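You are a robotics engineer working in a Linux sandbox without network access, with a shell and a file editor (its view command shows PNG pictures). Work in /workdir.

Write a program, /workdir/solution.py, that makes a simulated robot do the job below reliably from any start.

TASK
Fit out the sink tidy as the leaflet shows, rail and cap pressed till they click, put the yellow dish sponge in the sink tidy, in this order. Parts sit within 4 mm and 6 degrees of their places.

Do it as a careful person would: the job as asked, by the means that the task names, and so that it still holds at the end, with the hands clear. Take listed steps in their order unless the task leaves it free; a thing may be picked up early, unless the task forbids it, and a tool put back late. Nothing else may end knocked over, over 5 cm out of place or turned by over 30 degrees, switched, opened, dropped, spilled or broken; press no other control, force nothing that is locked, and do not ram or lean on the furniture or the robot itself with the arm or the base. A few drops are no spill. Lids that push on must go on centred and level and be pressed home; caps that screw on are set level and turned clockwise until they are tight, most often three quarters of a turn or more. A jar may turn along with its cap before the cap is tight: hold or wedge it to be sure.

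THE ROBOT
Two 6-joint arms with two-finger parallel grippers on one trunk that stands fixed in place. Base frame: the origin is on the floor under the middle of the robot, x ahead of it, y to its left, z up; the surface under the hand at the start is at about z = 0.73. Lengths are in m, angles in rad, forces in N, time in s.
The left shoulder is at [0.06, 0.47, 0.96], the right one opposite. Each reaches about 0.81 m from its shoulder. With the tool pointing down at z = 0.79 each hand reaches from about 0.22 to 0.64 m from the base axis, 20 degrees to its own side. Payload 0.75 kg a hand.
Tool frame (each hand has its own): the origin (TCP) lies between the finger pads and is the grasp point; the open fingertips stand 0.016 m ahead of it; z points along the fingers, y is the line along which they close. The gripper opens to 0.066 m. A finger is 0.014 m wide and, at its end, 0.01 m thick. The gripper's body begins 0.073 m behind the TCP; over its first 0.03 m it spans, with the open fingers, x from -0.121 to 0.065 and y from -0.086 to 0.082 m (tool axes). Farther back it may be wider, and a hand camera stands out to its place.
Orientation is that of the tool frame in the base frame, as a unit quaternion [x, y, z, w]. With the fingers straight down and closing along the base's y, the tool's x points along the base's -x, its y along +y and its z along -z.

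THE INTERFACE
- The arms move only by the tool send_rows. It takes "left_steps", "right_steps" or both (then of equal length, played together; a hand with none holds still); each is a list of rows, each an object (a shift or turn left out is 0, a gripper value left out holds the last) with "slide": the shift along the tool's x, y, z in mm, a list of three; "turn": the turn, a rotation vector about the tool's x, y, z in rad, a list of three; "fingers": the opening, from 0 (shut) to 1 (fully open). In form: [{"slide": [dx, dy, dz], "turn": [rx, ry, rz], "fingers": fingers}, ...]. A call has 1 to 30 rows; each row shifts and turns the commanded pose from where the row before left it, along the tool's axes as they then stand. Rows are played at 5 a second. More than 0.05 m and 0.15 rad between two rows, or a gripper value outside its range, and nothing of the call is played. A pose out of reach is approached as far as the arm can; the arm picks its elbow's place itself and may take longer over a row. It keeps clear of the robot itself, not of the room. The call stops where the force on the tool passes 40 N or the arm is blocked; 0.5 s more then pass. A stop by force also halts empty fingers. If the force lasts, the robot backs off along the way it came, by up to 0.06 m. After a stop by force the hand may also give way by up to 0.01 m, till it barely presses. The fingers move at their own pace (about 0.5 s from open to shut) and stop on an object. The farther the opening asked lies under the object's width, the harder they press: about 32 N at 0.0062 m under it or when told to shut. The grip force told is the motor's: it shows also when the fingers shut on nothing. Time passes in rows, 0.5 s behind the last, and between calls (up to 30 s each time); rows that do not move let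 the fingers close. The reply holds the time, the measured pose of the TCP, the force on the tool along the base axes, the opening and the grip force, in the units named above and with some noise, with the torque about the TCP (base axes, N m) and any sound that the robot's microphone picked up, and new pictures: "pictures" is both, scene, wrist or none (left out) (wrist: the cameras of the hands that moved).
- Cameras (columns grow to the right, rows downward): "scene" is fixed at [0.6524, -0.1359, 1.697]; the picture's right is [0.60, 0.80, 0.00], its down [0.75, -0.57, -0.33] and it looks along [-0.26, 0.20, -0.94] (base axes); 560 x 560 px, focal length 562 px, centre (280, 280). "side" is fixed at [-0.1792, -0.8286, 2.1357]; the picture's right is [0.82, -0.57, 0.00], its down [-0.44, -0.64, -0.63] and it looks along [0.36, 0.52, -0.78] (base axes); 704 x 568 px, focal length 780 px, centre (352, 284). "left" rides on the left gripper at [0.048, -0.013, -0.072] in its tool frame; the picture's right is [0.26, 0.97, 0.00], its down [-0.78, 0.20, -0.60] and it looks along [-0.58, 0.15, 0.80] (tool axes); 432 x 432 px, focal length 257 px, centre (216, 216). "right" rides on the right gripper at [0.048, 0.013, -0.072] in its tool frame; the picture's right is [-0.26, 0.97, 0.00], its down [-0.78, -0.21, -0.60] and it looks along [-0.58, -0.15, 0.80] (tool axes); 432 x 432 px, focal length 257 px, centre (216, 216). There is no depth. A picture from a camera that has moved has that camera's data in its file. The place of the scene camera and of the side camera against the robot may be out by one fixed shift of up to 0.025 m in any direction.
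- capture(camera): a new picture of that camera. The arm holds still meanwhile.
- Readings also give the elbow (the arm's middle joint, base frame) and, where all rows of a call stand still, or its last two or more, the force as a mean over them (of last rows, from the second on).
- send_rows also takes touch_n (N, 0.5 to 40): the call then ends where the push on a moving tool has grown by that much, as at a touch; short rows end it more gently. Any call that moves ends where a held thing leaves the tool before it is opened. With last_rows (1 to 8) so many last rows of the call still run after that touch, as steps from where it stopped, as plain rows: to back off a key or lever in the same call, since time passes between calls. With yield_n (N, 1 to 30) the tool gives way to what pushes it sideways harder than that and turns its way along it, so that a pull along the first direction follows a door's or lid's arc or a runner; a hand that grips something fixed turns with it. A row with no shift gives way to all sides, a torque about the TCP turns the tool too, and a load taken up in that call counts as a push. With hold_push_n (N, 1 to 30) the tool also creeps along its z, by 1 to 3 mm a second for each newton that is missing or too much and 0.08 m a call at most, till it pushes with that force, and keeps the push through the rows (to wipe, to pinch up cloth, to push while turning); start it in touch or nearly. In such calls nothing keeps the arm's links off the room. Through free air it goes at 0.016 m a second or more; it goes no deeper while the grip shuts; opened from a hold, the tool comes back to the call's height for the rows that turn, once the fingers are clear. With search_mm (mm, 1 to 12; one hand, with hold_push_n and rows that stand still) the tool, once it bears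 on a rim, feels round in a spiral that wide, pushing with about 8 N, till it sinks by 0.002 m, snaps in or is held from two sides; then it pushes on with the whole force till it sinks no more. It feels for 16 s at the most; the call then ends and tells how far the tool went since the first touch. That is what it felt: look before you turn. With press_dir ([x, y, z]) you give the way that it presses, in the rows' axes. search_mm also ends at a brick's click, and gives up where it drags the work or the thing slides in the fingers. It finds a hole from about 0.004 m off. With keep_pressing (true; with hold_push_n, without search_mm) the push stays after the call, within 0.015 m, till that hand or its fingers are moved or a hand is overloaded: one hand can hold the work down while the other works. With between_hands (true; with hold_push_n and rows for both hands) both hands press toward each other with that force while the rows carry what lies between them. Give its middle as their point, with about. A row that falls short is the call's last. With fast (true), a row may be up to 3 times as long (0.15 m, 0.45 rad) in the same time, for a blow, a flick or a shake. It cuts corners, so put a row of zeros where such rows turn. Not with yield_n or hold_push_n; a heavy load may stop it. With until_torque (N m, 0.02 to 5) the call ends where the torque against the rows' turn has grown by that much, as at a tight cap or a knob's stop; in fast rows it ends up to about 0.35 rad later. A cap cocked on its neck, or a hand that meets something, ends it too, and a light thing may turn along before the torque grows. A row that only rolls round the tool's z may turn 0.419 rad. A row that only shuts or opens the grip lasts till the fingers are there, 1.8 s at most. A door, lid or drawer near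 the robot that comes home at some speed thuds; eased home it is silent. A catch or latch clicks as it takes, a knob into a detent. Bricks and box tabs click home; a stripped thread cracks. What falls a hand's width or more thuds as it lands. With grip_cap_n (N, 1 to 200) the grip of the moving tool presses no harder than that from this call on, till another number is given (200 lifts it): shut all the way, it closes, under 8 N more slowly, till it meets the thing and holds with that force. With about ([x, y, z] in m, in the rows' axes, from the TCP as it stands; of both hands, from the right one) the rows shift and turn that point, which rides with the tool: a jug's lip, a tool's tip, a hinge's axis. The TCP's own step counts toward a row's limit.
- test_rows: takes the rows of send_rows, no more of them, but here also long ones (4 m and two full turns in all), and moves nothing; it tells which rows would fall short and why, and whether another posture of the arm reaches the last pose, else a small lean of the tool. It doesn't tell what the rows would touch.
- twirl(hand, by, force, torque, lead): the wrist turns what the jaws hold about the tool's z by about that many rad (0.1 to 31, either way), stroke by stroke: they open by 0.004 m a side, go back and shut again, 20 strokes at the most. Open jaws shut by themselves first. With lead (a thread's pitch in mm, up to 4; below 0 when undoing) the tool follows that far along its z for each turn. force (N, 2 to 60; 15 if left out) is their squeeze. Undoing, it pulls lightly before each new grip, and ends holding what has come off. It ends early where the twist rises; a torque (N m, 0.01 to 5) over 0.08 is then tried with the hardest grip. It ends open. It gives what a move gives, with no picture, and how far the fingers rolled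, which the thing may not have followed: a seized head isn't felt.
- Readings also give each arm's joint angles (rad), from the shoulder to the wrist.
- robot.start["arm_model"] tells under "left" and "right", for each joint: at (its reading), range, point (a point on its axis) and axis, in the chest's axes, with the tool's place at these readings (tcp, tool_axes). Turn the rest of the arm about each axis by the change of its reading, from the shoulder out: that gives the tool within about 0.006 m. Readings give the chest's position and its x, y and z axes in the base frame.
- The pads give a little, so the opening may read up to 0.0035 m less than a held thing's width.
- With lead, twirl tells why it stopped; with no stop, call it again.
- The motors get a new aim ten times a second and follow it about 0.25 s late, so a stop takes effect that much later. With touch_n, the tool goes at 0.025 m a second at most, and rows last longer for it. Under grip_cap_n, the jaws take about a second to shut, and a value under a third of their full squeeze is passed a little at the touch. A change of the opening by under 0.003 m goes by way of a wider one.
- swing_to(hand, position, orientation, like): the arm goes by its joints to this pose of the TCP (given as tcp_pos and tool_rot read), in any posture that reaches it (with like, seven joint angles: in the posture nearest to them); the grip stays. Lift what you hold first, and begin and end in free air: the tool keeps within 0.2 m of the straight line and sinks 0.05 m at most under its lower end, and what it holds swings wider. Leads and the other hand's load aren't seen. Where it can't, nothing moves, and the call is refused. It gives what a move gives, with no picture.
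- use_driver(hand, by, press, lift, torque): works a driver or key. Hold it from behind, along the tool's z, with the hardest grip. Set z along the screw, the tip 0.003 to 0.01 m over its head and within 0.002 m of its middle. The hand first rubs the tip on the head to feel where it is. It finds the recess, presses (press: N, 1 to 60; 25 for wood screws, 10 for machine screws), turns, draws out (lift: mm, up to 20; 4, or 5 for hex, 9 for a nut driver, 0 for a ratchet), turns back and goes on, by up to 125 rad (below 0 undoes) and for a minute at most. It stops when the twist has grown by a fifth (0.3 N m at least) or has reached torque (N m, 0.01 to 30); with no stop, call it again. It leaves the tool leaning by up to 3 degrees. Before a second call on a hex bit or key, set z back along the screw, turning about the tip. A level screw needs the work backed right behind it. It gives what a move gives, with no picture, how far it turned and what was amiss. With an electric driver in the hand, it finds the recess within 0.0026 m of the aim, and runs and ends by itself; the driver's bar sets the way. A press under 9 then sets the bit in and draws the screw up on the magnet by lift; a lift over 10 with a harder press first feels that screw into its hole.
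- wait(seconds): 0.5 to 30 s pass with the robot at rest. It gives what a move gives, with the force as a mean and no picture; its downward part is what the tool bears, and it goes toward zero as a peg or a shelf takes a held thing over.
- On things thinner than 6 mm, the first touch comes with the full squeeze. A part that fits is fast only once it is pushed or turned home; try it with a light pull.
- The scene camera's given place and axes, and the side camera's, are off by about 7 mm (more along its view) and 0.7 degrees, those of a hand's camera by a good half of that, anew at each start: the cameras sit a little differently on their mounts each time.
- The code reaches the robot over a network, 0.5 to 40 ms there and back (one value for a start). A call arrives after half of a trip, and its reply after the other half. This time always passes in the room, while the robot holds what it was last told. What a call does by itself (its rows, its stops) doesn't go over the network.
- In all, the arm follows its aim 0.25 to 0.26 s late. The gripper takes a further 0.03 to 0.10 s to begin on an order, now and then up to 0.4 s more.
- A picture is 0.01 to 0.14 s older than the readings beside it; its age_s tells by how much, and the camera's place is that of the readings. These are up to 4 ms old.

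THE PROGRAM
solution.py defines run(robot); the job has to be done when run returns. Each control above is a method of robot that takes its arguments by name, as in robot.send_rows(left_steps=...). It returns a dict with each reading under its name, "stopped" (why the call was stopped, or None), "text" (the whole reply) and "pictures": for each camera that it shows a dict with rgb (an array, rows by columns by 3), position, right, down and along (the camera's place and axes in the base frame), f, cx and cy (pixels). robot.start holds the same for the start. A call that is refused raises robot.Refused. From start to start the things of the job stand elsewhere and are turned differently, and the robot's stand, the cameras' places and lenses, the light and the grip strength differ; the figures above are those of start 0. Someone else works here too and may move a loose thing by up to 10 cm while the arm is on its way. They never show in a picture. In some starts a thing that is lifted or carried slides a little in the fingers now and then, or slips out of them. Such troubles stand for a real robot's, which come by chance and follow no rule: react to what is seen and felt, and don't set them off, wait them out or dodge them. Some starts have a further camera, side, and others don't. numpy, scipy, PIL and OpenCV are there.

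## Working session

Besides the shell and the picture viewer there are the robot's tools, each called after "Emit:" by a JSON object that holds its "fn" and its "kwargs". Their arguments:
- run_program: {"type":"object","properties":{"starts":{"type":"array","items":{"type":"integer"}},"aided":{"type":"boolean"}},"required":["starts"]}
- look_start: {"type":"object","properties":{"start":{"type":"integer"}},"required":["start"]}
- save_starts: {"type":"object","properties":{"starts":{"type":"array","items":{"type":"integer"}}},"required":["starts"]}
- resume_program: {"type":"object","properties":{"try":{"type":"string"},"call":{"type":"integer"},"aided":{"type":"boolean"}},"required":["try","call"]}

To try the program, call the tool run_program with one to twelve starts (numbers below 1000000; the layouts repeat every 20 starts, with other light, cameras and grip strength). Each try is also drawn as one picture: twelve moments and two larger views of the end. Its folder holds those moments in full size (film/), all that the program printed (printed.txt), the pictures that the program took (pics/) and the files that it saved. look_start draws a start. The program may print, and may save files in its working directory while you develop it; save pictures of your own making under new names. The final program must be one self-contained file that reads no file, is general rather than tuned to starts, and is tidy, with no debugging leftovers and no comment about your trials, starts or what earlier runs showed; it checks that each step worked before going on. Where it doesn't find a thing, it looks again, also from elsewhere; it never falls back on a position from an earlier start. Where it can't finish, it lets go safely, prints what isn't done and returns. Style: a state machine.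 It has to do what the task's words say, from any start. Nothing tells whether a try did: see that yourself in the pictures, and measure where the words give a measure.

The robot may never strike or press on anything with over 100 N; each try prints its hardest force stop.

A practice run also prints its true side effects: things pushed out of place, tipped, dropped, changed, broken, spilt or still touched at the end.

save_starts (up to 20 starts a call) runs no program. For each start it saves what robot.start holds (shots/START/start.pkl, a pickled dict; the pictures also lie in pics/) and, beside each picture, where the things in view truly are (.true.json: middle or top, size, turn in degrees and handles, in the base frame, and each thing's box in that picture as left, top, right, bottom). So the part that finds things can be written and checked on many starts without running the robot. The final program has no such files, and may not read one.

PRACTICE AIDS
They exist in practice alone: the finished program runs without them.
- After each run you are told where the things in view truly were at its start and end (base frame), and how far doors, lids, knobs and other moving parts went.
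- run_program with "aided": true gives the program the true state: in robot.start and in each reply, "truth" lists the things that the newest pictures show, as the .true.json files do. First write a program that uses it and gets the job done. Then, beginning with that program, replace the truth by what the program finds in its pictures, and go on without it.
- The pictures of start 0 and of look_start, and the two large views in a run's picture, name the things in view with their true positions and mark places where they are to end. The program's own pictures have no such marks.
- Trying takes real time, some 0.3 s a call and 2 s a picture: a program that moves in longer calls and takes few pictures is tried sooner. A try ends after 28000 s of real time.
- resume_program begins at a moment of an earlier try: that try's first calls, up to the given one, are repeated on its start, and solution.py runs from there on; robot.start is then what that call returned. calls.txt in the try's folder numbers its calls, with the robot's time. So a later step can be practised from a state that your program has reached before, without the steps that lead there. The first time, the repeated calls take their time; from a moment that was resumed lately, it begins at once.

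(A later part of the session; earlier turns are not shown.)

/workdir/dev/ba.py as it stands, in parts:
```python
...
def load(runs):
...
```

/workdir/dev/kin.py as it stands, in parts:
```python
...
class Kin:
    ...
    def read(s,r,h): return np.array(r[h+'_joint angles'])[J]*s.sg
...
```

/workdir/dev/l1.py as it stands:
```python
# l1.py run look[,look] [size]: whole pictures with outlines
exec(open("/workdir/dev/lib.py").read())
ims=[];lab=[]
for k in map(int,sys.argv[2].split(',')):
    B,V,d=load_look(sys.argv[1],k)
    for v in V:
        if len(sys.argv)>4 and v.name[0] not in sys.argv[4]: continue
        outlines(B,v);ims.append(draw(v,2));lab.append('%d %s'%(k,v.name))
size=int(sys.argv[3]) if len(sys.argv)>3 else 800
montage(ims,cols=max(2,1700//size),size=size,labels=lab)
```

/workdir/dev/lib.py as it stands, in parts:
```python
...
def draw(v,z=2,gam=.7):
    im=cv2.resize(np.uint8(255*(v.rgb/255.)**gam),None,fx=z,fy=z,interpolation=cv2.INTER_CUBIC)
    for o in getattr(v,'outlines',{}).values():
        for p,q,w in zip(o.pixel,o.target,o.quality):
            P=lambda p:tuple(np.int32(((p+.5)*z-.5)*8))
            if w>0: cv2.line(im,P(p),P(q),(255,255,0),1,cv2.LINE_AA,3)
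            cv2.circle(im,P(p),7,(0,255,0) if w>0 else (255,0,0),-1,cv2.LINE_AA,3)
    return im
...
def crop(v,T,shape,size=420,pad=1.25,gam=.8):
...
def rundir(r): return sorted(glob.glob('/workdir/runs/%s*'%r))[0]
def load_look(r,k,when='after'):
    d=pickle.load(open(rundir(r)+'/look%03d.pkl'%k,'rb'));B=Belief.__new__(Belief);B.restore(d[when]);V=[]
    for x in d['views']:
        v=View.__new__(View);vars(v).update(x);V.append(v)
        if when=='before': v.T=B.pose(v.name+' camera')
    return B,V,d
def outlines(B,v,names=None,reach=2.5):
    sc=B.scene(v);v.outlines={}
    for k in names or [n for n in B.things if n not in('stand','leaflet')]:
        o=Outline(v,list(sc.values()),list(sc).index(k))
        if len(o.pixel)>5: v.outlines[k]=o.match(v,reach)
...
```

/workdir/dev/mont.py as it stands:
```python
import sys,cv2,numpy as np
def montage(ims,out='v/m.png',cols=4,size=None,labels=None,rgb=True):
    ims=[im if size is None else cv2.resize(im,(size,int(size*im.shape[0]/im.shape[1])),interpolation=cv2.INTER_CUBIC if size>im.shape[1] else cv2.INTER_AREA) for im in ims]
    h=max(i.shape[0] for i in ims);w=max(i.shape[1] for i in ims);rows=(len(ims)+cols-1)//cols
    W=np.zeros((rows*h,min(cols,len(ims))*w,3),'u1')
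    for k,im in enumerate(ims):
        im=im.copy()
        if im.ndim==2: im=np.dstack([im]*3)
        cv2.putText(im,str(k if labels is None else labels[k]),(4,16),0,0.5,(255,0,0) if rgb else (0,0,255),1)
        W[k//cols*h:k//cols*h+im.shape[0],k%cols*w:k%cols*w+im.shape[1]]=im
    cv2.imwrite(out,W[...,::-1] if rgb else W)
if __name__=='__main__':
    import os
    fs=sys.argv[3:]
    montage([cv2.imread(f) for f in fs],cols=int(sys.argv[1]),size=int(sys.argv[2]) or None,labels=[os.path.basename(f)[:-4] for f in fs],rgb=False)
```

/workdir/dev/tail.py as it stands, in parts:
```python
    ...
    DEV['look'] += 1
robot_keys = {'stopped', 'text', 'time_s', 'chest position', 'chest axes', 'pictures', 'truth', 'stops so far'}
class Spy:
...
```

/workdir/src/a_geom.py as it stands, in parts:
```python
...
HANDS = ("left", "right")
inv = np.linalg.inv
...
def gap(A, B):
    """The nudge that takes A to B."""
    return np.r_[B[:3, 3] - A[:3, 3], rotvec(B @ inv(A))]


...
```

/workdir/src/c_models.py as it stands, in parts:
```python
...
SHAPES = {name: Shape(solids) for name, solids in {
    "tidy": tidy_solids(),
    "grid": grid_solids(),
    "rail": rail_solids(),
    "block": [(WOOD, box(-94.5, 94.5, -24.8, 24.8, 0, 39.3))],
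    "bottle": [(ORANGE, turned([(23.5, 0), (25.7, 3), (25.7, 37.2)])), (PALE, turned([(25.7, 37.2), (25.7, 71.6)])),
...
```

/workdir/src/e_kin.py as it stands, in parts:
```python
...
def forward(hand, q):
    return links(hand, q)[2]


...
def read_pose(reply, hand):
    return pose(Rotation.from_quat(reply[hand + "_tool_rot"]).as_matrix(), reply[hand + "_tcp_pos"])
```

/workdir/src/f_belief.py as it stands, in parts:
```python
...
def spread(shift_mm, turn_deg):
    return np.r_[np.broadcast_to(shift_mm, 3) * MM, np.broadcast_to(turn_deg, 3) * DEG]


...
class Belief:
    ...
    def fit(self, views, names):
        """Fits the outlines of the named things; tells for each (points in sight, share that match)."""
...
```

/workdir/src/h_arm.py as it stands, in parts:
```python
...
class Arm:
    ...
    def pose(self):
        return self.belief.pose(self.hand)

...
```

```bash
cd /workdir && cat > lg <<'E'
#!/bin/bash
# lg run from to [pattern to drop]
f=$(ls -d /workdir/runs/$1* | head -1)/log.txt
awk -v a=$2 -v b=$3 '$1>=a && $1<=b' $f | grep -Ev "${4:-ZZZ}" | cut -d' ' -f1,3- | cut -c1-170
E
chmod +x lg; ./lg 016_start0 0 999 'support|look#|STATE (take|lift|carry|watch|aim|rel|check|choose)' | head -150; ./lg 016_start3 55 999
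```

```text
0 STATE survey None None
3 TEXT taken 
4 TEXT taken 
5 TEXT taken 
6 TEXT taken 
6 direct grid 0.74 left
6 STATE approach grid left
9 TEXT taken 
10 TEXT taken 
10   loose hands 0.39 0.43
10   refind grid 0 983 0.19
10   refind grid 0.10 978 0.18
10   refind grid 0.20 1118 1.00
12 TEXT taken 
12 direct grid 0.72 left
12 STATE approach grid left
15 TEXT taken 
16 TEXT taken 
19   arrive [1.2 -0.7 2.4] [-0.299 -0.164 -0.097]
20 TEXT taken 
23   arrive [-0.1 0.6 -1.1] [-0.018 0.095 0.130]
24 TEXT taken 
26 TEXT taken 
26   refind tidy 0 31 0.52
26   refind tidy 0.10 30 0.50
26   refind tidy 0.20 31 0.52
26 before shut [1.1 2.1 0.2 -0.4 0.2 0.1]
27 width 11.30
29 TEXT taken 
30 TEXT taken 
32 TEXT taken 
33 TEXT taken 
33 viewpoint 2.40 [0.338 -0.073 0.886]
35 TEXT taken 
36 TEXT taken 
39   arrive [0.6 -1.3 1.5] [-0.041 -0.212 -0.335]
42   arrive [-0.6 -1.3 -0.6] [0.067 -0.102 -0.197]
45   arrive [1.0 -0.6 0.3] [-0.210 0.006 -0.006]
48   arrive [-0.095 0.054 0.733] [-0.070 -0.106 -0.101]
49 TEXT taken 
50 TEXT taken 
50 aimed [-0.1 -1.8 35.8 0.1 -0.2 -0.1] doubt 0.21
53   arrive [0.495 0.060 0.660] [-0.089 0.018 0.101]
54 TEXT taken 
55 TEXT taken 
55 aimed [0.1 -2.0 36.0 0.0 -0.0 0.0] doubt 0.18
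58   arrive [-1.0 -0.2 -0.5] [0.100 0.510 -0.351]
61   arrive [0.5 1.1 1.0] [-0.024 -0.211 0.114]
64   arrive [0.137 0.051 0.176] [-0.014 -0.096 -0.002]
65 TEXT taken 
66 TEXT taken 
66 aimed [-0.3 -2.1 35.5 0.1 -0.2 -0.1] doubt 0.19
69   arrive [-0.760 -0.293 0.401] [0.032 0.243 -0.047]
70 TEXT taken 
71 TEXT taken 
71 aimed [-1.0 -2.1 35.7 0.1 0.2 -0.1] doubt 0.17
71 STATE insert grid left
72 sink 23.00 [-0.5 1.2 22.9 0.1 0.2 0.1]
73 sink -1.00 [-1.5 0.5 -0.7 0.2 0.2 -0.3]
74 TEXT taken 
75 TEXT taken 
75    seen [-1.9 -1.9 0.0 -0.0 0.1 -0.4]
78 TEXT taken 
79 TEXT taken 
80 TEXT taken 
80 RESULT grid [-2.1 -1.8 0.1 -0.0 0.2 -0.3]
83 TEXT taken 
83 direct rail 1.09 right
83 STATE approach rail right
86 TEXT taken 
87 TEXT taken 
90   arrive [0.0 -2.1 0.2] [-0.309 -0.122 -0.219]
91 TEXT taken 
94   arrive [1.9 0.4 0.5] [0.046 -0.061 0.004]
97   arrive [1.3 -0.3 1.2] [0.025 -0.306 -0.071]
98 TEXT taken 
100 TEXT taken 
100 before shut [-1.0 -2.0 0.8 0.1 -0.1 -0.1]
101 width 13.90
103 TEXT taken 
104 TEXT taken 
104   refind block 0 189 0.21
104   refind block 0.10 226 1.00
106 TEXT taken 
107 TEXT taken 
107 viewpoint 1.41 [0.546 0.228 0.855]
107 tight route -0.01
109 TEXT taken 
110 TEXT taken 
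113   arrive [-0.4 -1.4 0.3] [-0.370 0.045 -0.425]
116   arrive [-0.838 -0.215 -0.600] [0.122 0.087 -0.467]
117 TEXT taken 
118 TEXT taken 
118 aimed [0.6 0.9 36.0 0.0 0.0 -0.5] doubt 0.37
118 STATE insert rail right
119 sink 24.00 [1.5 0.6 29.3 0.4 -0.4 -0.5]
120 TEXT heard snap
120 sink -1.00 [2.6 -0.4 2.0 0.4 -0.8 -0.4]
121 TEXT taken 
122 TEXT taken 
122    seen [3.1 -0.8 2.3 0.0 -0.7 -0.1]
122 STATE press rail right
123 press 4 [1.4 -1.3 2.1 -0.1 -0.7 0.2] [-7.04, -10.86, 11.14] []
124 press 8 [1.6 -1.3 2.0 -0.1 -0.8 0.1] [5.41, 6.36, 14.91] []
125 press 12 [2.6 -2.2 2.0 -0.5 -1.4 0.4] [-0.41, -0.6, 17.0] []
126 press 16 [3.0 -2.5 1.9 -0.7 -1.6 0.5] [8.13, 11.66, 22.0] []
127 press 20 [3.3 -2.8 1.9 -0.8 -1.8 0.5] [1.73, 3.88, 22.68] []
128 press 24 [3.2 -3.0 1.9 -0.9 -1.8 0.6] [4.85, 8.38, 26.09] []
129 eased [1.8 -1.0 1.6 0.1 -0.9 0.0]
130 TEXT taken 
131 TEXT taken 
131    seen [2.5 -1.1 2.5 -0.1 -0.9 -0.1]
134 TEXT taken 
135 TEXT taken 
136 TEXT taken 
136 RESULT rail [1.1 -1.4 2.6 -0.1 -0.3 -0.1]
139 TEXT taken 
139 direct bottle 0.05 right
139 STATE approach bottle right
142 TEXT taken 
143 TEXT taken 
146   arrive [4.0 -0.5 3.5] [0.472 -0.661 -0.269]
147 TEXT taken 
150   arrive [0.4 0.4 0.9] [-0.008 -0.161 -0.120]
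151 TEXT taken 
153 TEXT taken 
153 before shut [-1.7 -1.9 -0.8 0.3 0.3 -0.0]
154 width 49.90
156 TEXT taken 
157 TEXT taken 
159 TEXT taken 
160 TEXT taken 
160 viewpoint 5.53 [0.240 0.004 0.879]
162 TEXT taken 
163 TEXT taken 
166   arrive [-0.893 -0.074 -0.045] [-0.138 -0.070 -0.357]
167 TEXT taken 
168 TEXT taken 
168 aimed [-0.1 0.3 35.2 -0.1 -0.1 -0.5] doubt 0.11
168 STATE insert bottle right
169 sink 23.00 [-0.6 -0.4 21.8 -0.2 -0.1 -0.6]
170 sink -1.00 [-0.4 -0.1 0.5 -0.2 -0.1 -0.8]
171 TEXT taken 
172 TEXT taken 
172    seen [0.3 0.8 0.4 -0.1 -0.2 -0.9]
175 TEXT taken 
176 TEXT taken 
177 TEXT taken 
177 RESULT bottle [0.2 0.5 0.4 -0.2 0.3 0.1]
180 TEXT taken 
56 TEXT taken 
57 TEXT taken 
57   support tidy 138/94 block 146/99 rail 172/93 sponge 29/100 grid 263/98 bottle 32/100 brush 29/100 cap 11/100
57   look#13 right scene rail [1.6 -1.6 0.3] -0
57 STATE take rail right
60   arrive [0.9 -1.6 -5.4] [-0.109 -0.290 0.253]
61 TEXT taken 
61   support tidy 25/68 block 111/97 rail 156/85 brush 37/100
61   look#14 right rail [1.5 -1.3 0.3] -0
64   arrive [0.2 -0.1 -1.7] [0.053 -0.069 -0.112]
65 TEXT taken 
65   support tidy 20/75 block 110/44 rail 115/86 brush 39/100
65   refind block 0 110 0.45
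65   refind block 0.10 110 0.45
65   refind block 0.20 57 0.72
65   look#15 right rail [2.1 -8.5 -0.2] -0
67 TEXT taken 
67   support tidy 14/78 block 61/63 rail 218/68 brush 47/97
67   look#16 right rail [2.4 -8.0 -0.1] -0
67 before shut [0.8 -5.9 0.2 0.3 0.2 0.2]
68 width 13.70
68 STATE lift rail right
69 STOPPED stopped in row 13 (right hand): the held thing left the tool; the commanded pose is now the measured one
69 TEXT stopped in row 13 (right hand) the held thing left the tool; the commanded pose is now the measured one
70 TEXT taken 
71 TEXT taken 
71   support tidy 183/93 block 83/89 rail 115/49 sponge 29/100 grid 266/98 bottle 32/100 cap 11/100
71   refind rail 0 114 0.49
71   refind rail 0.10 102 0.50
71   look#17 right scene rail [2.0 -10.1 45.6] -0
71 STATE give_up rail right
71 END real 94s
```

```bash
cd /workdir && sed -i "s/'truth', 'stops so far'}/'truth', 'stops so far', 'taken'}/" dev/tail.py && ./lg 016_start0 180 999 'support|look#|taken|STATE (take|lift|carry|watch|aim|rel|check|choose)' | tail -75; cat > dev/q2.py <<'E'
exec(open("/workdir/dev/lib.py").read())
C=pickle.load(open(rundir('016_start0')+'/calls.pkl','rb'))
caps=[(n,kw['camera']) for n,(k,kw,r) in enumerate(C) if k=='capture'];i=0
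for k in range(40):
    B,V,d=load_look('016_start0',k)
    for v in V:
        n,c=caps[i];i+=1
        if c!='scene' and k%3==0:
            r=[x[2] for x in C[:n] if c+'_tcp_pos' in x[2]][-1]
            M=inv(read_pose(r,c))@v.given;print(k,c,gap(B.mount[c],M)*1e3,(v.given[:3,3]-(read_pose(r,c)@B.mount[c])[:3,3])*1e3)
E
./py dev/q2.py;  ./py dev/l1.py 016_start3 14,15,16,17 560 r
```

```text
180 direct cap 0.49 right
180 STATE approach cap right
188   arrive [-2.6 0.1 -0.5] [-0.116 0.422 -0.363]
189   refind tidy 0 17 0.53
189   refind tidy 0.10 16 0.62
189   refind tidy 0.20 17 0.53
192   arrive [1.2 -1.2 -1.1] [-0.057 -0.194 0.134]
195   arrive [-0.074 -0.347 -0.204] [0.044 0.040 -0.211]
196   refind tidy 0 20 0.70
196   refind tidy 0.10 19 0.63
196   refind tidy 0.20 20 0.70
198   refind tidy 0 24 0.12
198   refind tidy 0.10 23 0.39
198   refind tidy 0.20 24 0.12
198 before shut [-0.1 0.2 -1.1 0.1 -0.0 0.4]
199 width 26.50
205 viewpoint 1.44 [0.5 0.1 0.9]
211   arrive [0.8 -2.3 -4.2] [0.018 0.011 0.145]
214   arrive [0.0 -1.6 -3.0] [-0.476 0.161 0.056]
217   arrive [-1.1 -1.7 -0.8] [-0.138 0.219 -0.087]
220   arrive [0.082 -0.095 -0.602] [0.034 -0.098 -0.083]
222 aimed [0.4 -0.1 12.7 -0.0 -0.0 -0.1] doubt 0.22
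222 STATE insert cap right
223 sink 1.50 [-0.2 0.3 1.1 0.1 -0.1 -0.1]
224 sink -1.00 [0.1 0.5 1.0 0.2 -0.2 -0.1]
226   refind cap 0 59 0.58
226   refind cap 0.10 59 0.58
226    seen [0.3 0.3 1.1 0.3 -0.2 -0.3]
226 STATE press cap right
227 TEXT heard snap
227 press 4 [-0.2 0.0 0.2 0.4 -0.3 -0.2] [3.98, 5.49, 8.91] ['snap']
228 eased [-0.4 -0.0 0.2 0.3 -0.2 -0.2]
230    seen [0.1 0.2 0.0 0.3 -0.5 -0.2]
235 RESULT cap [0.2 0.2 -0.3 0.1 0.3 -0.1]
238 direct brush 0.00 right
238 STATE approach brush right
246   arrive [6.4 1.8 5.6] [0.542 -0.880 -0.319]
250   arrive [2.4 0.4 1.3] [0.395 -0.443 -0.254]
253   arrive [0.462 0.673 0.589] [0.055 -0.057 0.111]
256 before shut [-0.8 -1.4 -0.5 -0.1 0.1 -0.1]
257 width 36.20
260 tight route -0.01
263   refind brush 0 54 0.57
263   refind brush 0.10 56 0.55
263 viewpoint 5.49 [0.353 0.121 0.869]
269   arrive [0.026 0.004 -0.158] [0.122 -0.070 -0.134]
271 aimed [0.2 -0.1 34.8 -0.2 -0.1 -0.2] doubt 0.16
271 STATE insert brush right
272 sink 23.00 [-0.6 0.5 22.6 -0.1 -0.2 -0.3]
273 sink -1.00 [-0.9 -0.0 0.6 -0.4 -0.0 -0.2]
275   refind brush 0 93 0.62
275   refind brush 0.10 93 0.61
275    seen [-0.1 -0.1 1.3 -0.2 -0.5 -0.2]
280 RESULT brush [-1.0 -0.1 0.5 -0.1 0.6 -0.2]
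283 direct sponge 0.24 left
283 STATE approach sponge left
290   arrive [2.3 -1.5 -2.9] [0.214 0.697 -0.247]
294   arrive [0.2 -1.1 -1.0] [0.369 0.397 -0.302]
297 before shut [-1.1 1.9 -1.3 -0.4 0.1 0.4]
298 width 38.60
298 STATE give_up sponge left
298 END real 438s
0 left [-0.81  0.23 -0.5   1.02 -0.63  0.59] [ 0.49 -0.68  0.51]
0 right [-0.44 -0.35  0.19  0.97  0.99 -0.19] [ 0.48  0.3  -0.18]
6 left [-0.18  2.04 -0.67 -0.53  1.63  0.09] [-0.13 -2.08  0.55]
9 left [-0.06  2.03 -0.73  0.4   1.89  1.4 ] [-0.31 -2.03  0.67]
12 left [-0.09  2.27 -0.39  0.97  1.05  1.2 ] [-0.22 -2.27  0.36]
12 right [-0.63 -0.53  0.23  1.34  0.11  0.41] [ 0.65  0.55 -0.06]
15 left [-0.04  2.05 -0.34 -1.09  0.53 -0.08] [-0.18 -2.05  0.32]
15 right [-0.71 -0.78  0.14 -0.08  1.95 -1.33] [0.9  0.55 0.05]
18 right [-0.69 -0.95  0.34 -0.31  0.57  0.3 ] [0.48 1.09 0.26]
21 right [-0.83 -1.29  0.71 -1.33  0.17 -0.05] [0.69 1.54 0.11]
24 left [-1.19  1.5   0.08 -0.65  1.77 -0.41] [ 0.73 -1.74  0.36]
24 right [-1.29 -1.33  0.44  0.99  0.1  -0.59] [1.12 1.44 0.57]
27 left [-0.85  1.59 -0.06 -0.32  0.18  0.02] [ 0.99 -1.46  0.36]
27 right [-1.09 -1.23  0.51  0.15 -0.1   0.06] [1.05 1.3  0.43]
30 right [-0.03 -1.11 -0.01 -1.79  0.31 -0.77] [0.08 1.11 0.01]
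33 right [ 0.07 -1.05 -0.23 -1.76  1.4   0.16] [0.2  1.04 0.21]
36 left [-0.51  0.16 -0.12 -0.71  0.89 -0.36] [0.29 0.07 0.46]
36 right [-0.78 -0.69  0.07  1.42  0.28 -0.43] [0.81 0.66 0.06]
39 left [-0.32 -0.08 -0.28 -1.14 -0.   -0.77] [-0.02 -0.08  0.42]
39 right [-0.5  -0.75  0.14 -0.76  0.7  -0.72] [ 0.82  0.38 -0.04]
```

View /workdir/v/m.png

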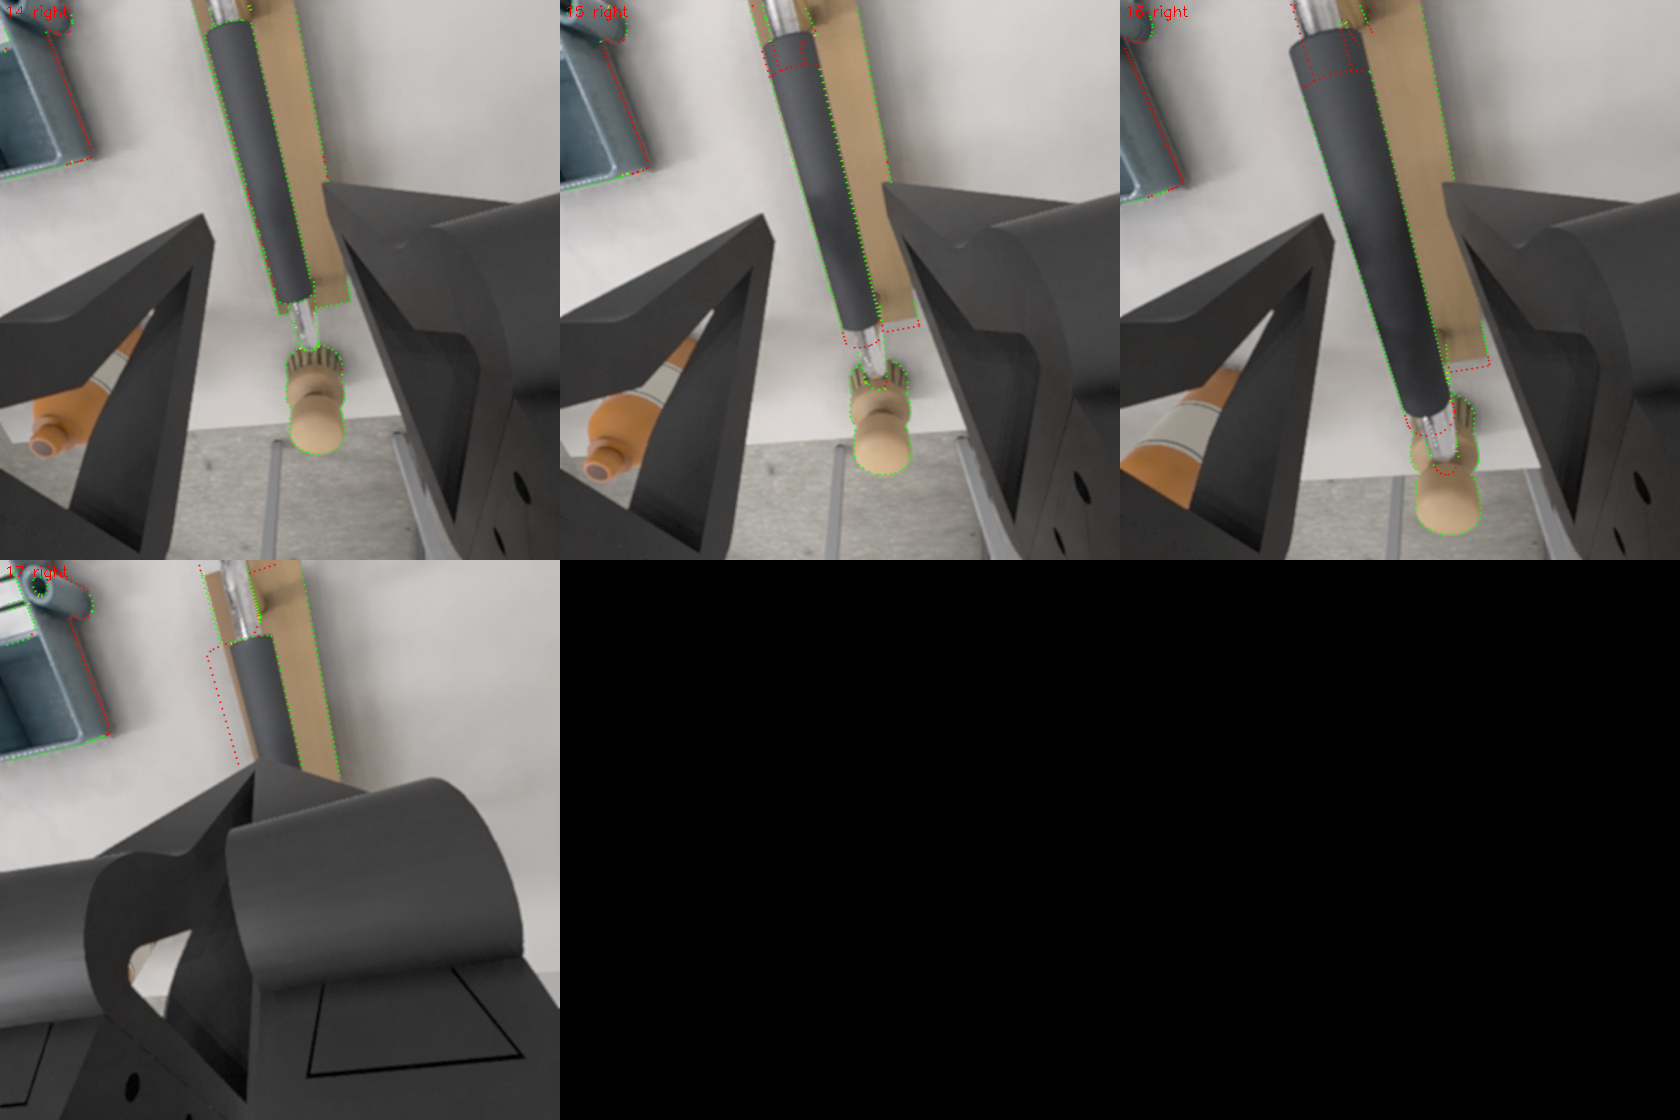

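```bash
cd /workdir && cat > dev/q2.py <<'E'
exec(open("/workdir/dev/lib.py").read())
C=pickle.load(open(rundir('016_start0')+'/calls.pkl','rb'))
caps=[(n,kw['camera']) for n,(k,kw,r) in enumerate(C) if k=='capture'];i=0;M0={}
for k in range(58):
    B,V,d=load_look('016_start0',k)
    for v in V:
        n,c=caps[i];i+=1
        if c!='scene' and k%4==0:
            r=[x[2] for x in C[:n] if c+'_tcp_pos' in x[2]][-1]
            F=forward(c,np.delete(r[c+'_joint angles'],2));M=inv(F)@v.given;M0.setdefault(c,M)
            print(k,c,'tcp-FK',gap(F,read_pose(r,c))*1e3,' cam-FK',gap(F@M0[c],v.given)*1e3,F[:3,3])
print(C[caps[0][0]][2])
E
./py dev/q2.py; cat > dev/q3.py <<'E'
exec(open("/workdir/dev/lib.py").read())
B,V,d=load_look(sys.argv[1],int(sys.argv[2]),'before')
names=[n for n in B.things if n not in('stand','bowl','leaflet')];ims=[]
for v in V: outlines(B,v,names,6);ims.append(draw(v))
T={h:B.pose(h) for h in HANDS}
print(B.fit(V,names),[gap(T[h],B.pose(h))/spread(1,1) for h in HANDS])
montage(ims+[draw(v) for v in V],cols=2,size=800)
E
./py dev/q3.py 016_start3 15
```

```text
0 left tcp-FK [    0.03   -41.31    -0.13    42.02    -0.31 -2440.43]  cam-FK [ 0.  0.  0. -0.  0. -0.] [0.28 0.49 1.05]
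0 right tcp-FK [-0.12 -0.12 -0.08  2.08 -0.03 -2.19]  cam-FK [ 0.  0.  0. -0. -0. -0.] [ 0.28 -0.45  1.06]
4 left tcp-FK [  -0.46 -610.84   -0.     26.51    1.52  251.91]  cam-FK [  36.42 -572.7    11.28 -769.79   -1.58 2559.38] [0.56 0.78 0.86]
8 left tcp-FK [  -0.68 -595.04   -0.     69.86    1.2   238.47]  cam-FK [  36.09 -560.16   10.8  -737.6    -1.98 2545.74] [0.57 0.77 0.83]
12 left tcp-FK [  -0.14 -625.56    0.21   -2.98   -0.46  -23.51]  cam-FK [  35.08 -586.55   11.58 -740.4    -2.65 2302.59] [0.37 0.78 0.83]
12 right tcp-FK [-0.55 -0.15 -0.05 -0.39  1.39  1.31]  cam-FK [-0.    0.19  0.24 -1.72  0.24  2.63] [ 0.34 -0.07  0.89]
16 left tcp-FK [  -0.54 -628.31   -0.17  -43.17    0.46  -26.61]  cam-FK [  34.52 -586.12   11.94 -771.07   -1.12 2304.44] [0.35 0.78 0.86]
16 right tcp-FK [ 0.03 -0.51 -0.34  1.34  0.47 -2.09]  cam-FK [ 0.56 -0.08 -0.06 -1.69  0.71  1.03] [ 0.34 -0.07  0.89]
20 right tcp-FK [-0.24 -0.45 -0.17 -0.25  2.24 -1.18]  cam-FK [ 0.38  0.49  0.43 -1.29  0.36  0.22] [ 0.52 -0.21  0.88]
24 left tcp-FK [  -0.61 -486.58    0.02   48.45    2.66 2082.39]  cam-FK [   28.8   -372.52   -14.88  -871.64     2.26 -1699.96] [0.54 0.71 0.85]
24 right tcp-FK [-0.33 -0.06  0.46  1.68  1.12 -0.61]  cam-FK [ 0.54  0.98  1.08  0.34 -0.88  1.02] [0.45 0.09 0.89]
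28 left tcp-FK [  -0.52 -487.65    0.75   43.82    2.91 2077.64]  cam-FK [   29.    -373.16   -14.06  -873.19     0.51 -1706.63] [0.55 0.71 0.85]
28 right tcp-FK [-0.01 -0.44  0.51  2.25  2.22 -1.11]  cam-FK [ 0.67  0.18  0.91 -0.46  0.01 -0.25] [0.43 0.05 0.9 ]
32 right tcp-FK [-0.45  0.07  0.61  1.34  1.12 -1.38]  cam-FK [-0.22  0.59  0.85 -0.64 -0.32  0.79] [ 0.39 -0.18  0.83]
36 left tcp-FK [   0.19 -930.31    0.32  -13.85   -1.54 -661.36]  cam-FK [  -18.86  -921.12   -27.23 -1665.19     1.71  1170.13] [0.24 0.94 0.88]
36 right tcp-FK [-0.66 -0.14  0.14  0.86  1.81 -1.06]  cam-FK [-0.05  0.3   0.51 -0.6   0.55  1.21] [ 0.41 -0.04  0.84]
44 right tcp-FK [-0.71 -0.38 -0.1  -0.47 -0.15 -0.63]  cam-FK [-0.49 -0.14  0.42 -1.18  0.5   1.48] [ 0.3  -0.13  0.75]
48 left tcp-FK [  -0.88 -714.52   -0.22   -8.47    1.6  2550.89]  cam-FK [   20.91  -567.13   -25.58 -1526.76     4.07 -1248.83] [0.46 0.83 0.94]
48 right tcp-FK [ 0.18 -0.24  0.49 -0.53 -0.39 -1.62]  cam-FK [ 0.19 -0.19  0.8   0.68 -0.04 -1.04] [ 0.41 -0.04  0.87]
56 right tcp-FK [-0.1  -0.58  0.06  1.88 -0.1  -1.84]  cam-FK [-0.45  0.06  0.57  0.39 -1.29 -0.53] [ 0.38 -0.29  0.8 ]
{'stopped': None, 'text': 'taken', 'taken': '', 'truth': [{'name': 'sink tidy', 'centre': [0.382, 0.051, 0.748], 'size': [0.256, 0.148, 0.036], 'yaw': -88.0, 'tilt': 0, 'foot_top_z': [0.73, 0.766]}, {'name': 'drain grid', 'centre': [0.56, 0.046, 0.76], 'size': [0.186, 0.116, 0.06], 'yaw': -83.0, 'tilt': 0, 'foot_top_z': [0.73, 0.79]}, {'name': 'soap bottle', 'centre': [0.382, -0.184, 0.783], 'size': [0.052, 0.052, 0.107], 'yaw': -16.0, 'tilt': 0, 'foot_top_z': [0.73, 0.837]}, {'name': 'pot brush', 'centre': [0.382, -0.292, 0.769], 'size': [0.051, 0.05, 0.078], 'yaw': -169.0, 'tilt': 0, 'foot_top_z': [0.73, 0.808]}, {'name': 'cloth rail',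 'centre': [0.514, -0.19, 0.799], 'size': [0.161, 0.015, 0.123], 'yaw': -60.0, 'tilt': 0, 'foot_top_z': [0.738, 0.86]}, {'name': 'soap cap', 'centre': [0.299, -0.135, 0.743], 'size': [0.028, 0.028, 0.027], 'yaw': 103.0, 'tilt': 0, 'foot_top_z': [0.73, 0.757]}, {'name': 'dish sponge', 'centre': [0.455, 0.321, 0.75], 'corners': [[0.41, 0.345, 0.749], [0.414, 0.291, 0.752], [0.501, 0.297, 0.751], [0.496, 0.351, 0.748]], 'top_z': 0.766}, {'name': 'sink tidy', 'top': [0.373, 0.081, 0.741], 'size': [0.172, 0.116], 'yaw': -88.0}, {'name': 'dish sponge', 'centre': [0.453, 0.405, 0.75], 'corners': [[0.41, 0.433, 0.749], [0.41, 0.379, 0.752], [0.497, 0.377, 0.751], [0.497, 0.431, 0.748]], 'top_z': 0.766}, {'name': 'steel bowl', 'centre': [0.454, 0.363, 0.767], 'size': [0.25, 0.248, 0.074], 'yaw': -89.0, 'tilt': 0, 'foot_top_z': [0.73, 0.804]}]}
{'tidy': (20, np.float64(0.75)), 'block': (110, np.float64(0.44545454545454544)), 'rail': (115, np.float64(0.8608695652173913)), 'brush': (39, np.float64(1.0))} [array([-0.  ,  0.01,  0.03, -0.  ,  0.  ,  0.  ]), array([ 0.12, -0.15, -0.28,  0.01, -0.1 , -0.06])]
```

View /workdir/v/m.png

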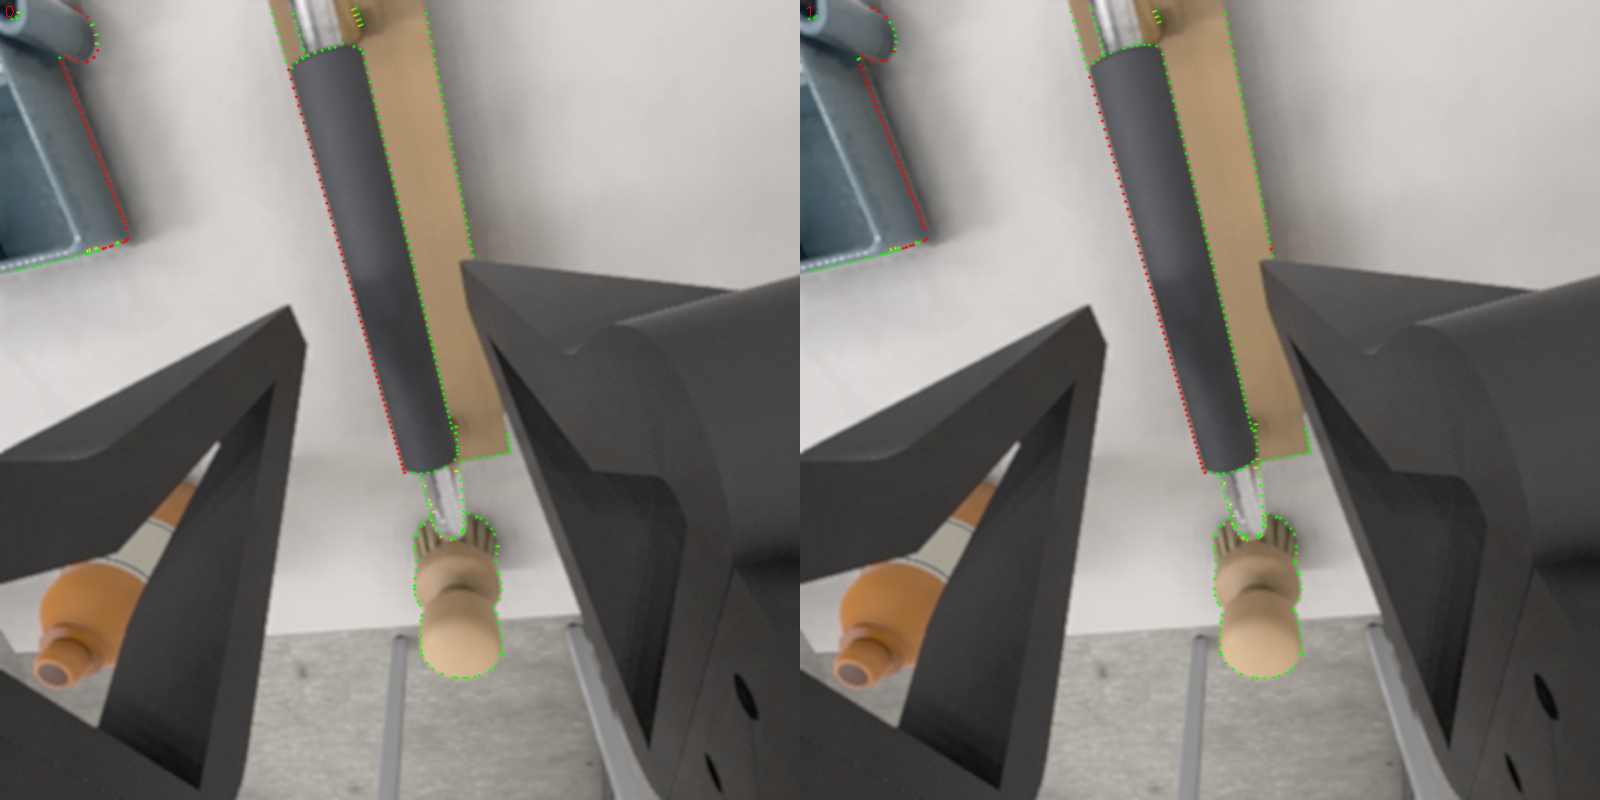

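```bash
cd /workdir && sed -i "s/F=forward(c,np.delete(r\[c+'_joint angles'\],2))/F=forward(c,np.delete(r[c+'_joint angles'],2)*([-1,1,1,-1,1,-1] if c=='left' else 1))/; /^print(C\[caps/d; s/k%4==0/k%2==0 and c=='left'/" dev/q2.py && ./py dev/q2.py; ./py dev/l1.py 016_start0 57,58,59,60 560 l; ls runs/016_start0/look* | tail -1
```

```text
0 left tcp-FK [ 0.03  0.11 -0.13  0.57 -2.31  1.19]  cam-FK [ 0.  0. -0. -0. -0. -0.] [0.28 0.45 1.05]
2 left tcp-FK [-0.57 -0.45  0.83 -0.39  1.73  1.09]  cam-FK [-0.08 -2.32  1.14 -0.23 -2.26  0.33] [0.53 0.13 0.86]
4 left tcp-FK [-0.46  0.24 -0.   -0.93  1.37  2.97]  cam-FK [ 0.09 -1.82  0.37  0.68 -1.06  0.98] [0.56 0.16 0.86]
6 left tcp-FK [-0.4   0.29 -0.06 -0.11  1.63  0.9 ]  cam-FK [ 0.36 -1.6   0.35  1.18 -0.72  0.45] [0.57 0.17 0.82]
8 left tcp-FK [-0.68 -0.36 -0.   -0.56  1.18 -1.28]  cam-FK [-0.26 -2.38  0.29  1.45 -1.16 -0.65] [0.57 0.17 0.83]
10 left tcp-FK [-0.23  0.38 -0.09  0.17  0.44  1.45]  cam-FK [ 0.45 -1.39  0.22  0.13 -0.95  1.8 ] [0.37 0.16 0.84]
12 left tcp-FK [-0.14  0.36  0.21 -1.87 -0.43  2.51]  cam-FK [ 0.35 -1.64  0.45  0.86 -2.39  1.51] [0.37 0.16 0.83]
14 left tcp-FK [ 0.05  0.34  0.14 -1.32 -0.45  2.09]  cam-FK [ 0.36 -1.53  0.38  0.36 -2.    1.81] [0.37 0.16 0.83]
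16 left tcp-FK [-0.54  0.31 -0.17 -1.13  0.46 -0.59]  cam-FK [-0.16 -1.7   0.36  0.45 -1.52 -0.23] [0.35 0.16 0.86]
24 left tcp-FK [-0.61 -0.02  0.02 -1.45  1.92 -0.82]  cam-FK [ 0.47 -1.21 -0.35  1.12  1.1  -1.32] [0.54 0.23 0.85]
26 left tcp-FK [-0.73 -0.08  0.27 -0.19  1.49  1.3 ]  cam-FK [ 0.35 -1.13 -0.02  1.    1.27 -0.67] [0.55 0.23 0.85]
28 left tcp-FK [-0.52 -0.15  0.75 -1.74  1.77  1.26]  cam-FK [ 0.58 -1.04  0.47  0.4   0.4   0.24] [0.55 0.23 0.85]
36 left tcp-FK [ 0.19  0.71  0.32 -1.59 -1.06  0.  ]  cam-FK [ 0.22  0.82 -0.09 -1.26  0.69 -0.64] [0.24 0.   0.88]
38 left tcp-FK [-0.12  0.29  0.28 -0.97  0.54  1.18]  cam-FK [-0.27  0.28  0.08 -1.31  1.24 -0.95] [0.24 0.01 0.87]
48 left tcp-FK [-0.88  0.12 -0.22 -0.59  2.15 -0.97]  cam-FK [ 0.3  -0.79 -0.43  1.25  3.14 -1.62] [0.46 0.11 0.94]
50 left tcp-FK [-0.61 -0.03  0.26  0.18 -0.49 -1.6 ]  cam-FK [ 0.47 -0.76  0.05  1.81  0.74 -2.52] [0.46 0.11 0.94]
runs/016_start0/look067.pkl
```

```bash
cd /workdir && cat > dev/l2.py <<'E'
# l2.py run:look:cam:name ... zoom on things
exec(open("/workdir/dev/lib.py").read())
ims=[];lab=[]
for a in sys.argv[1:]:
    r,k,c,n=a.split(':');B,V,d=load_look(r,int(k))
    for v in V:
        if v.name[0] in c: outlines(B,v);ims.append(crop(v,B.pose(n),SHAPES[n],420,1.15));lab.append('%s %s %s'%(r[-7:],k,v.name))
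montage(ims,cols=4,labels=lab)
E
grep -E 'look#|STATE' runs/016_start0/log.txt | awk '$1>222' | cut -d' ' -f3- | cut -c1-28 | tr '\n' ';' | tr -s ' '
```

```text
 look#49 left right bottle ;STATE press cap right; look#50 left right bottle ;STATE release cap right;STATE check cap right; look#51 scene left right b;STATE choose cap right; look#52 scene bottle [-3.5;STATE approach brush right; look#53 right scene brush ;STATE take brush right; look#54 right brush [-2.5 ; look#55 right brush [-2.5 ; look#56 right brush [-2.5 ;STATE lift brush right; look#57 right scene brush ;STATE carry brush right;STATE watch brush right; look#58 right scene brush ;STATE aim brush right; look#59 left right brush [; look#60 left right brush [;STATE insert brush right; look#61 left right brush [;STATE release brush right;STATE check brush right; look#62 scene left right b;STATE choose brush right; look#63 scene brush [-3.9 ;STATE approach sponge left; look#64 left scene;STATE take sponge left; look#65 left; look#66 left; look#67 left;STATE give_up sponge left;
```

```bash
cd /workdir && r=016_start0; ./py dev/l2.py $r:49:lr:cap $r:51:r:cap $r:51:r:bottle $r:58:r:brush $r:61:lr:brush $r:37:r:bottle $r:64:l:sponge $r:67:l:sponge $r:62:l:sponge $r:28:l:rail
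```

```text
(no output)
```

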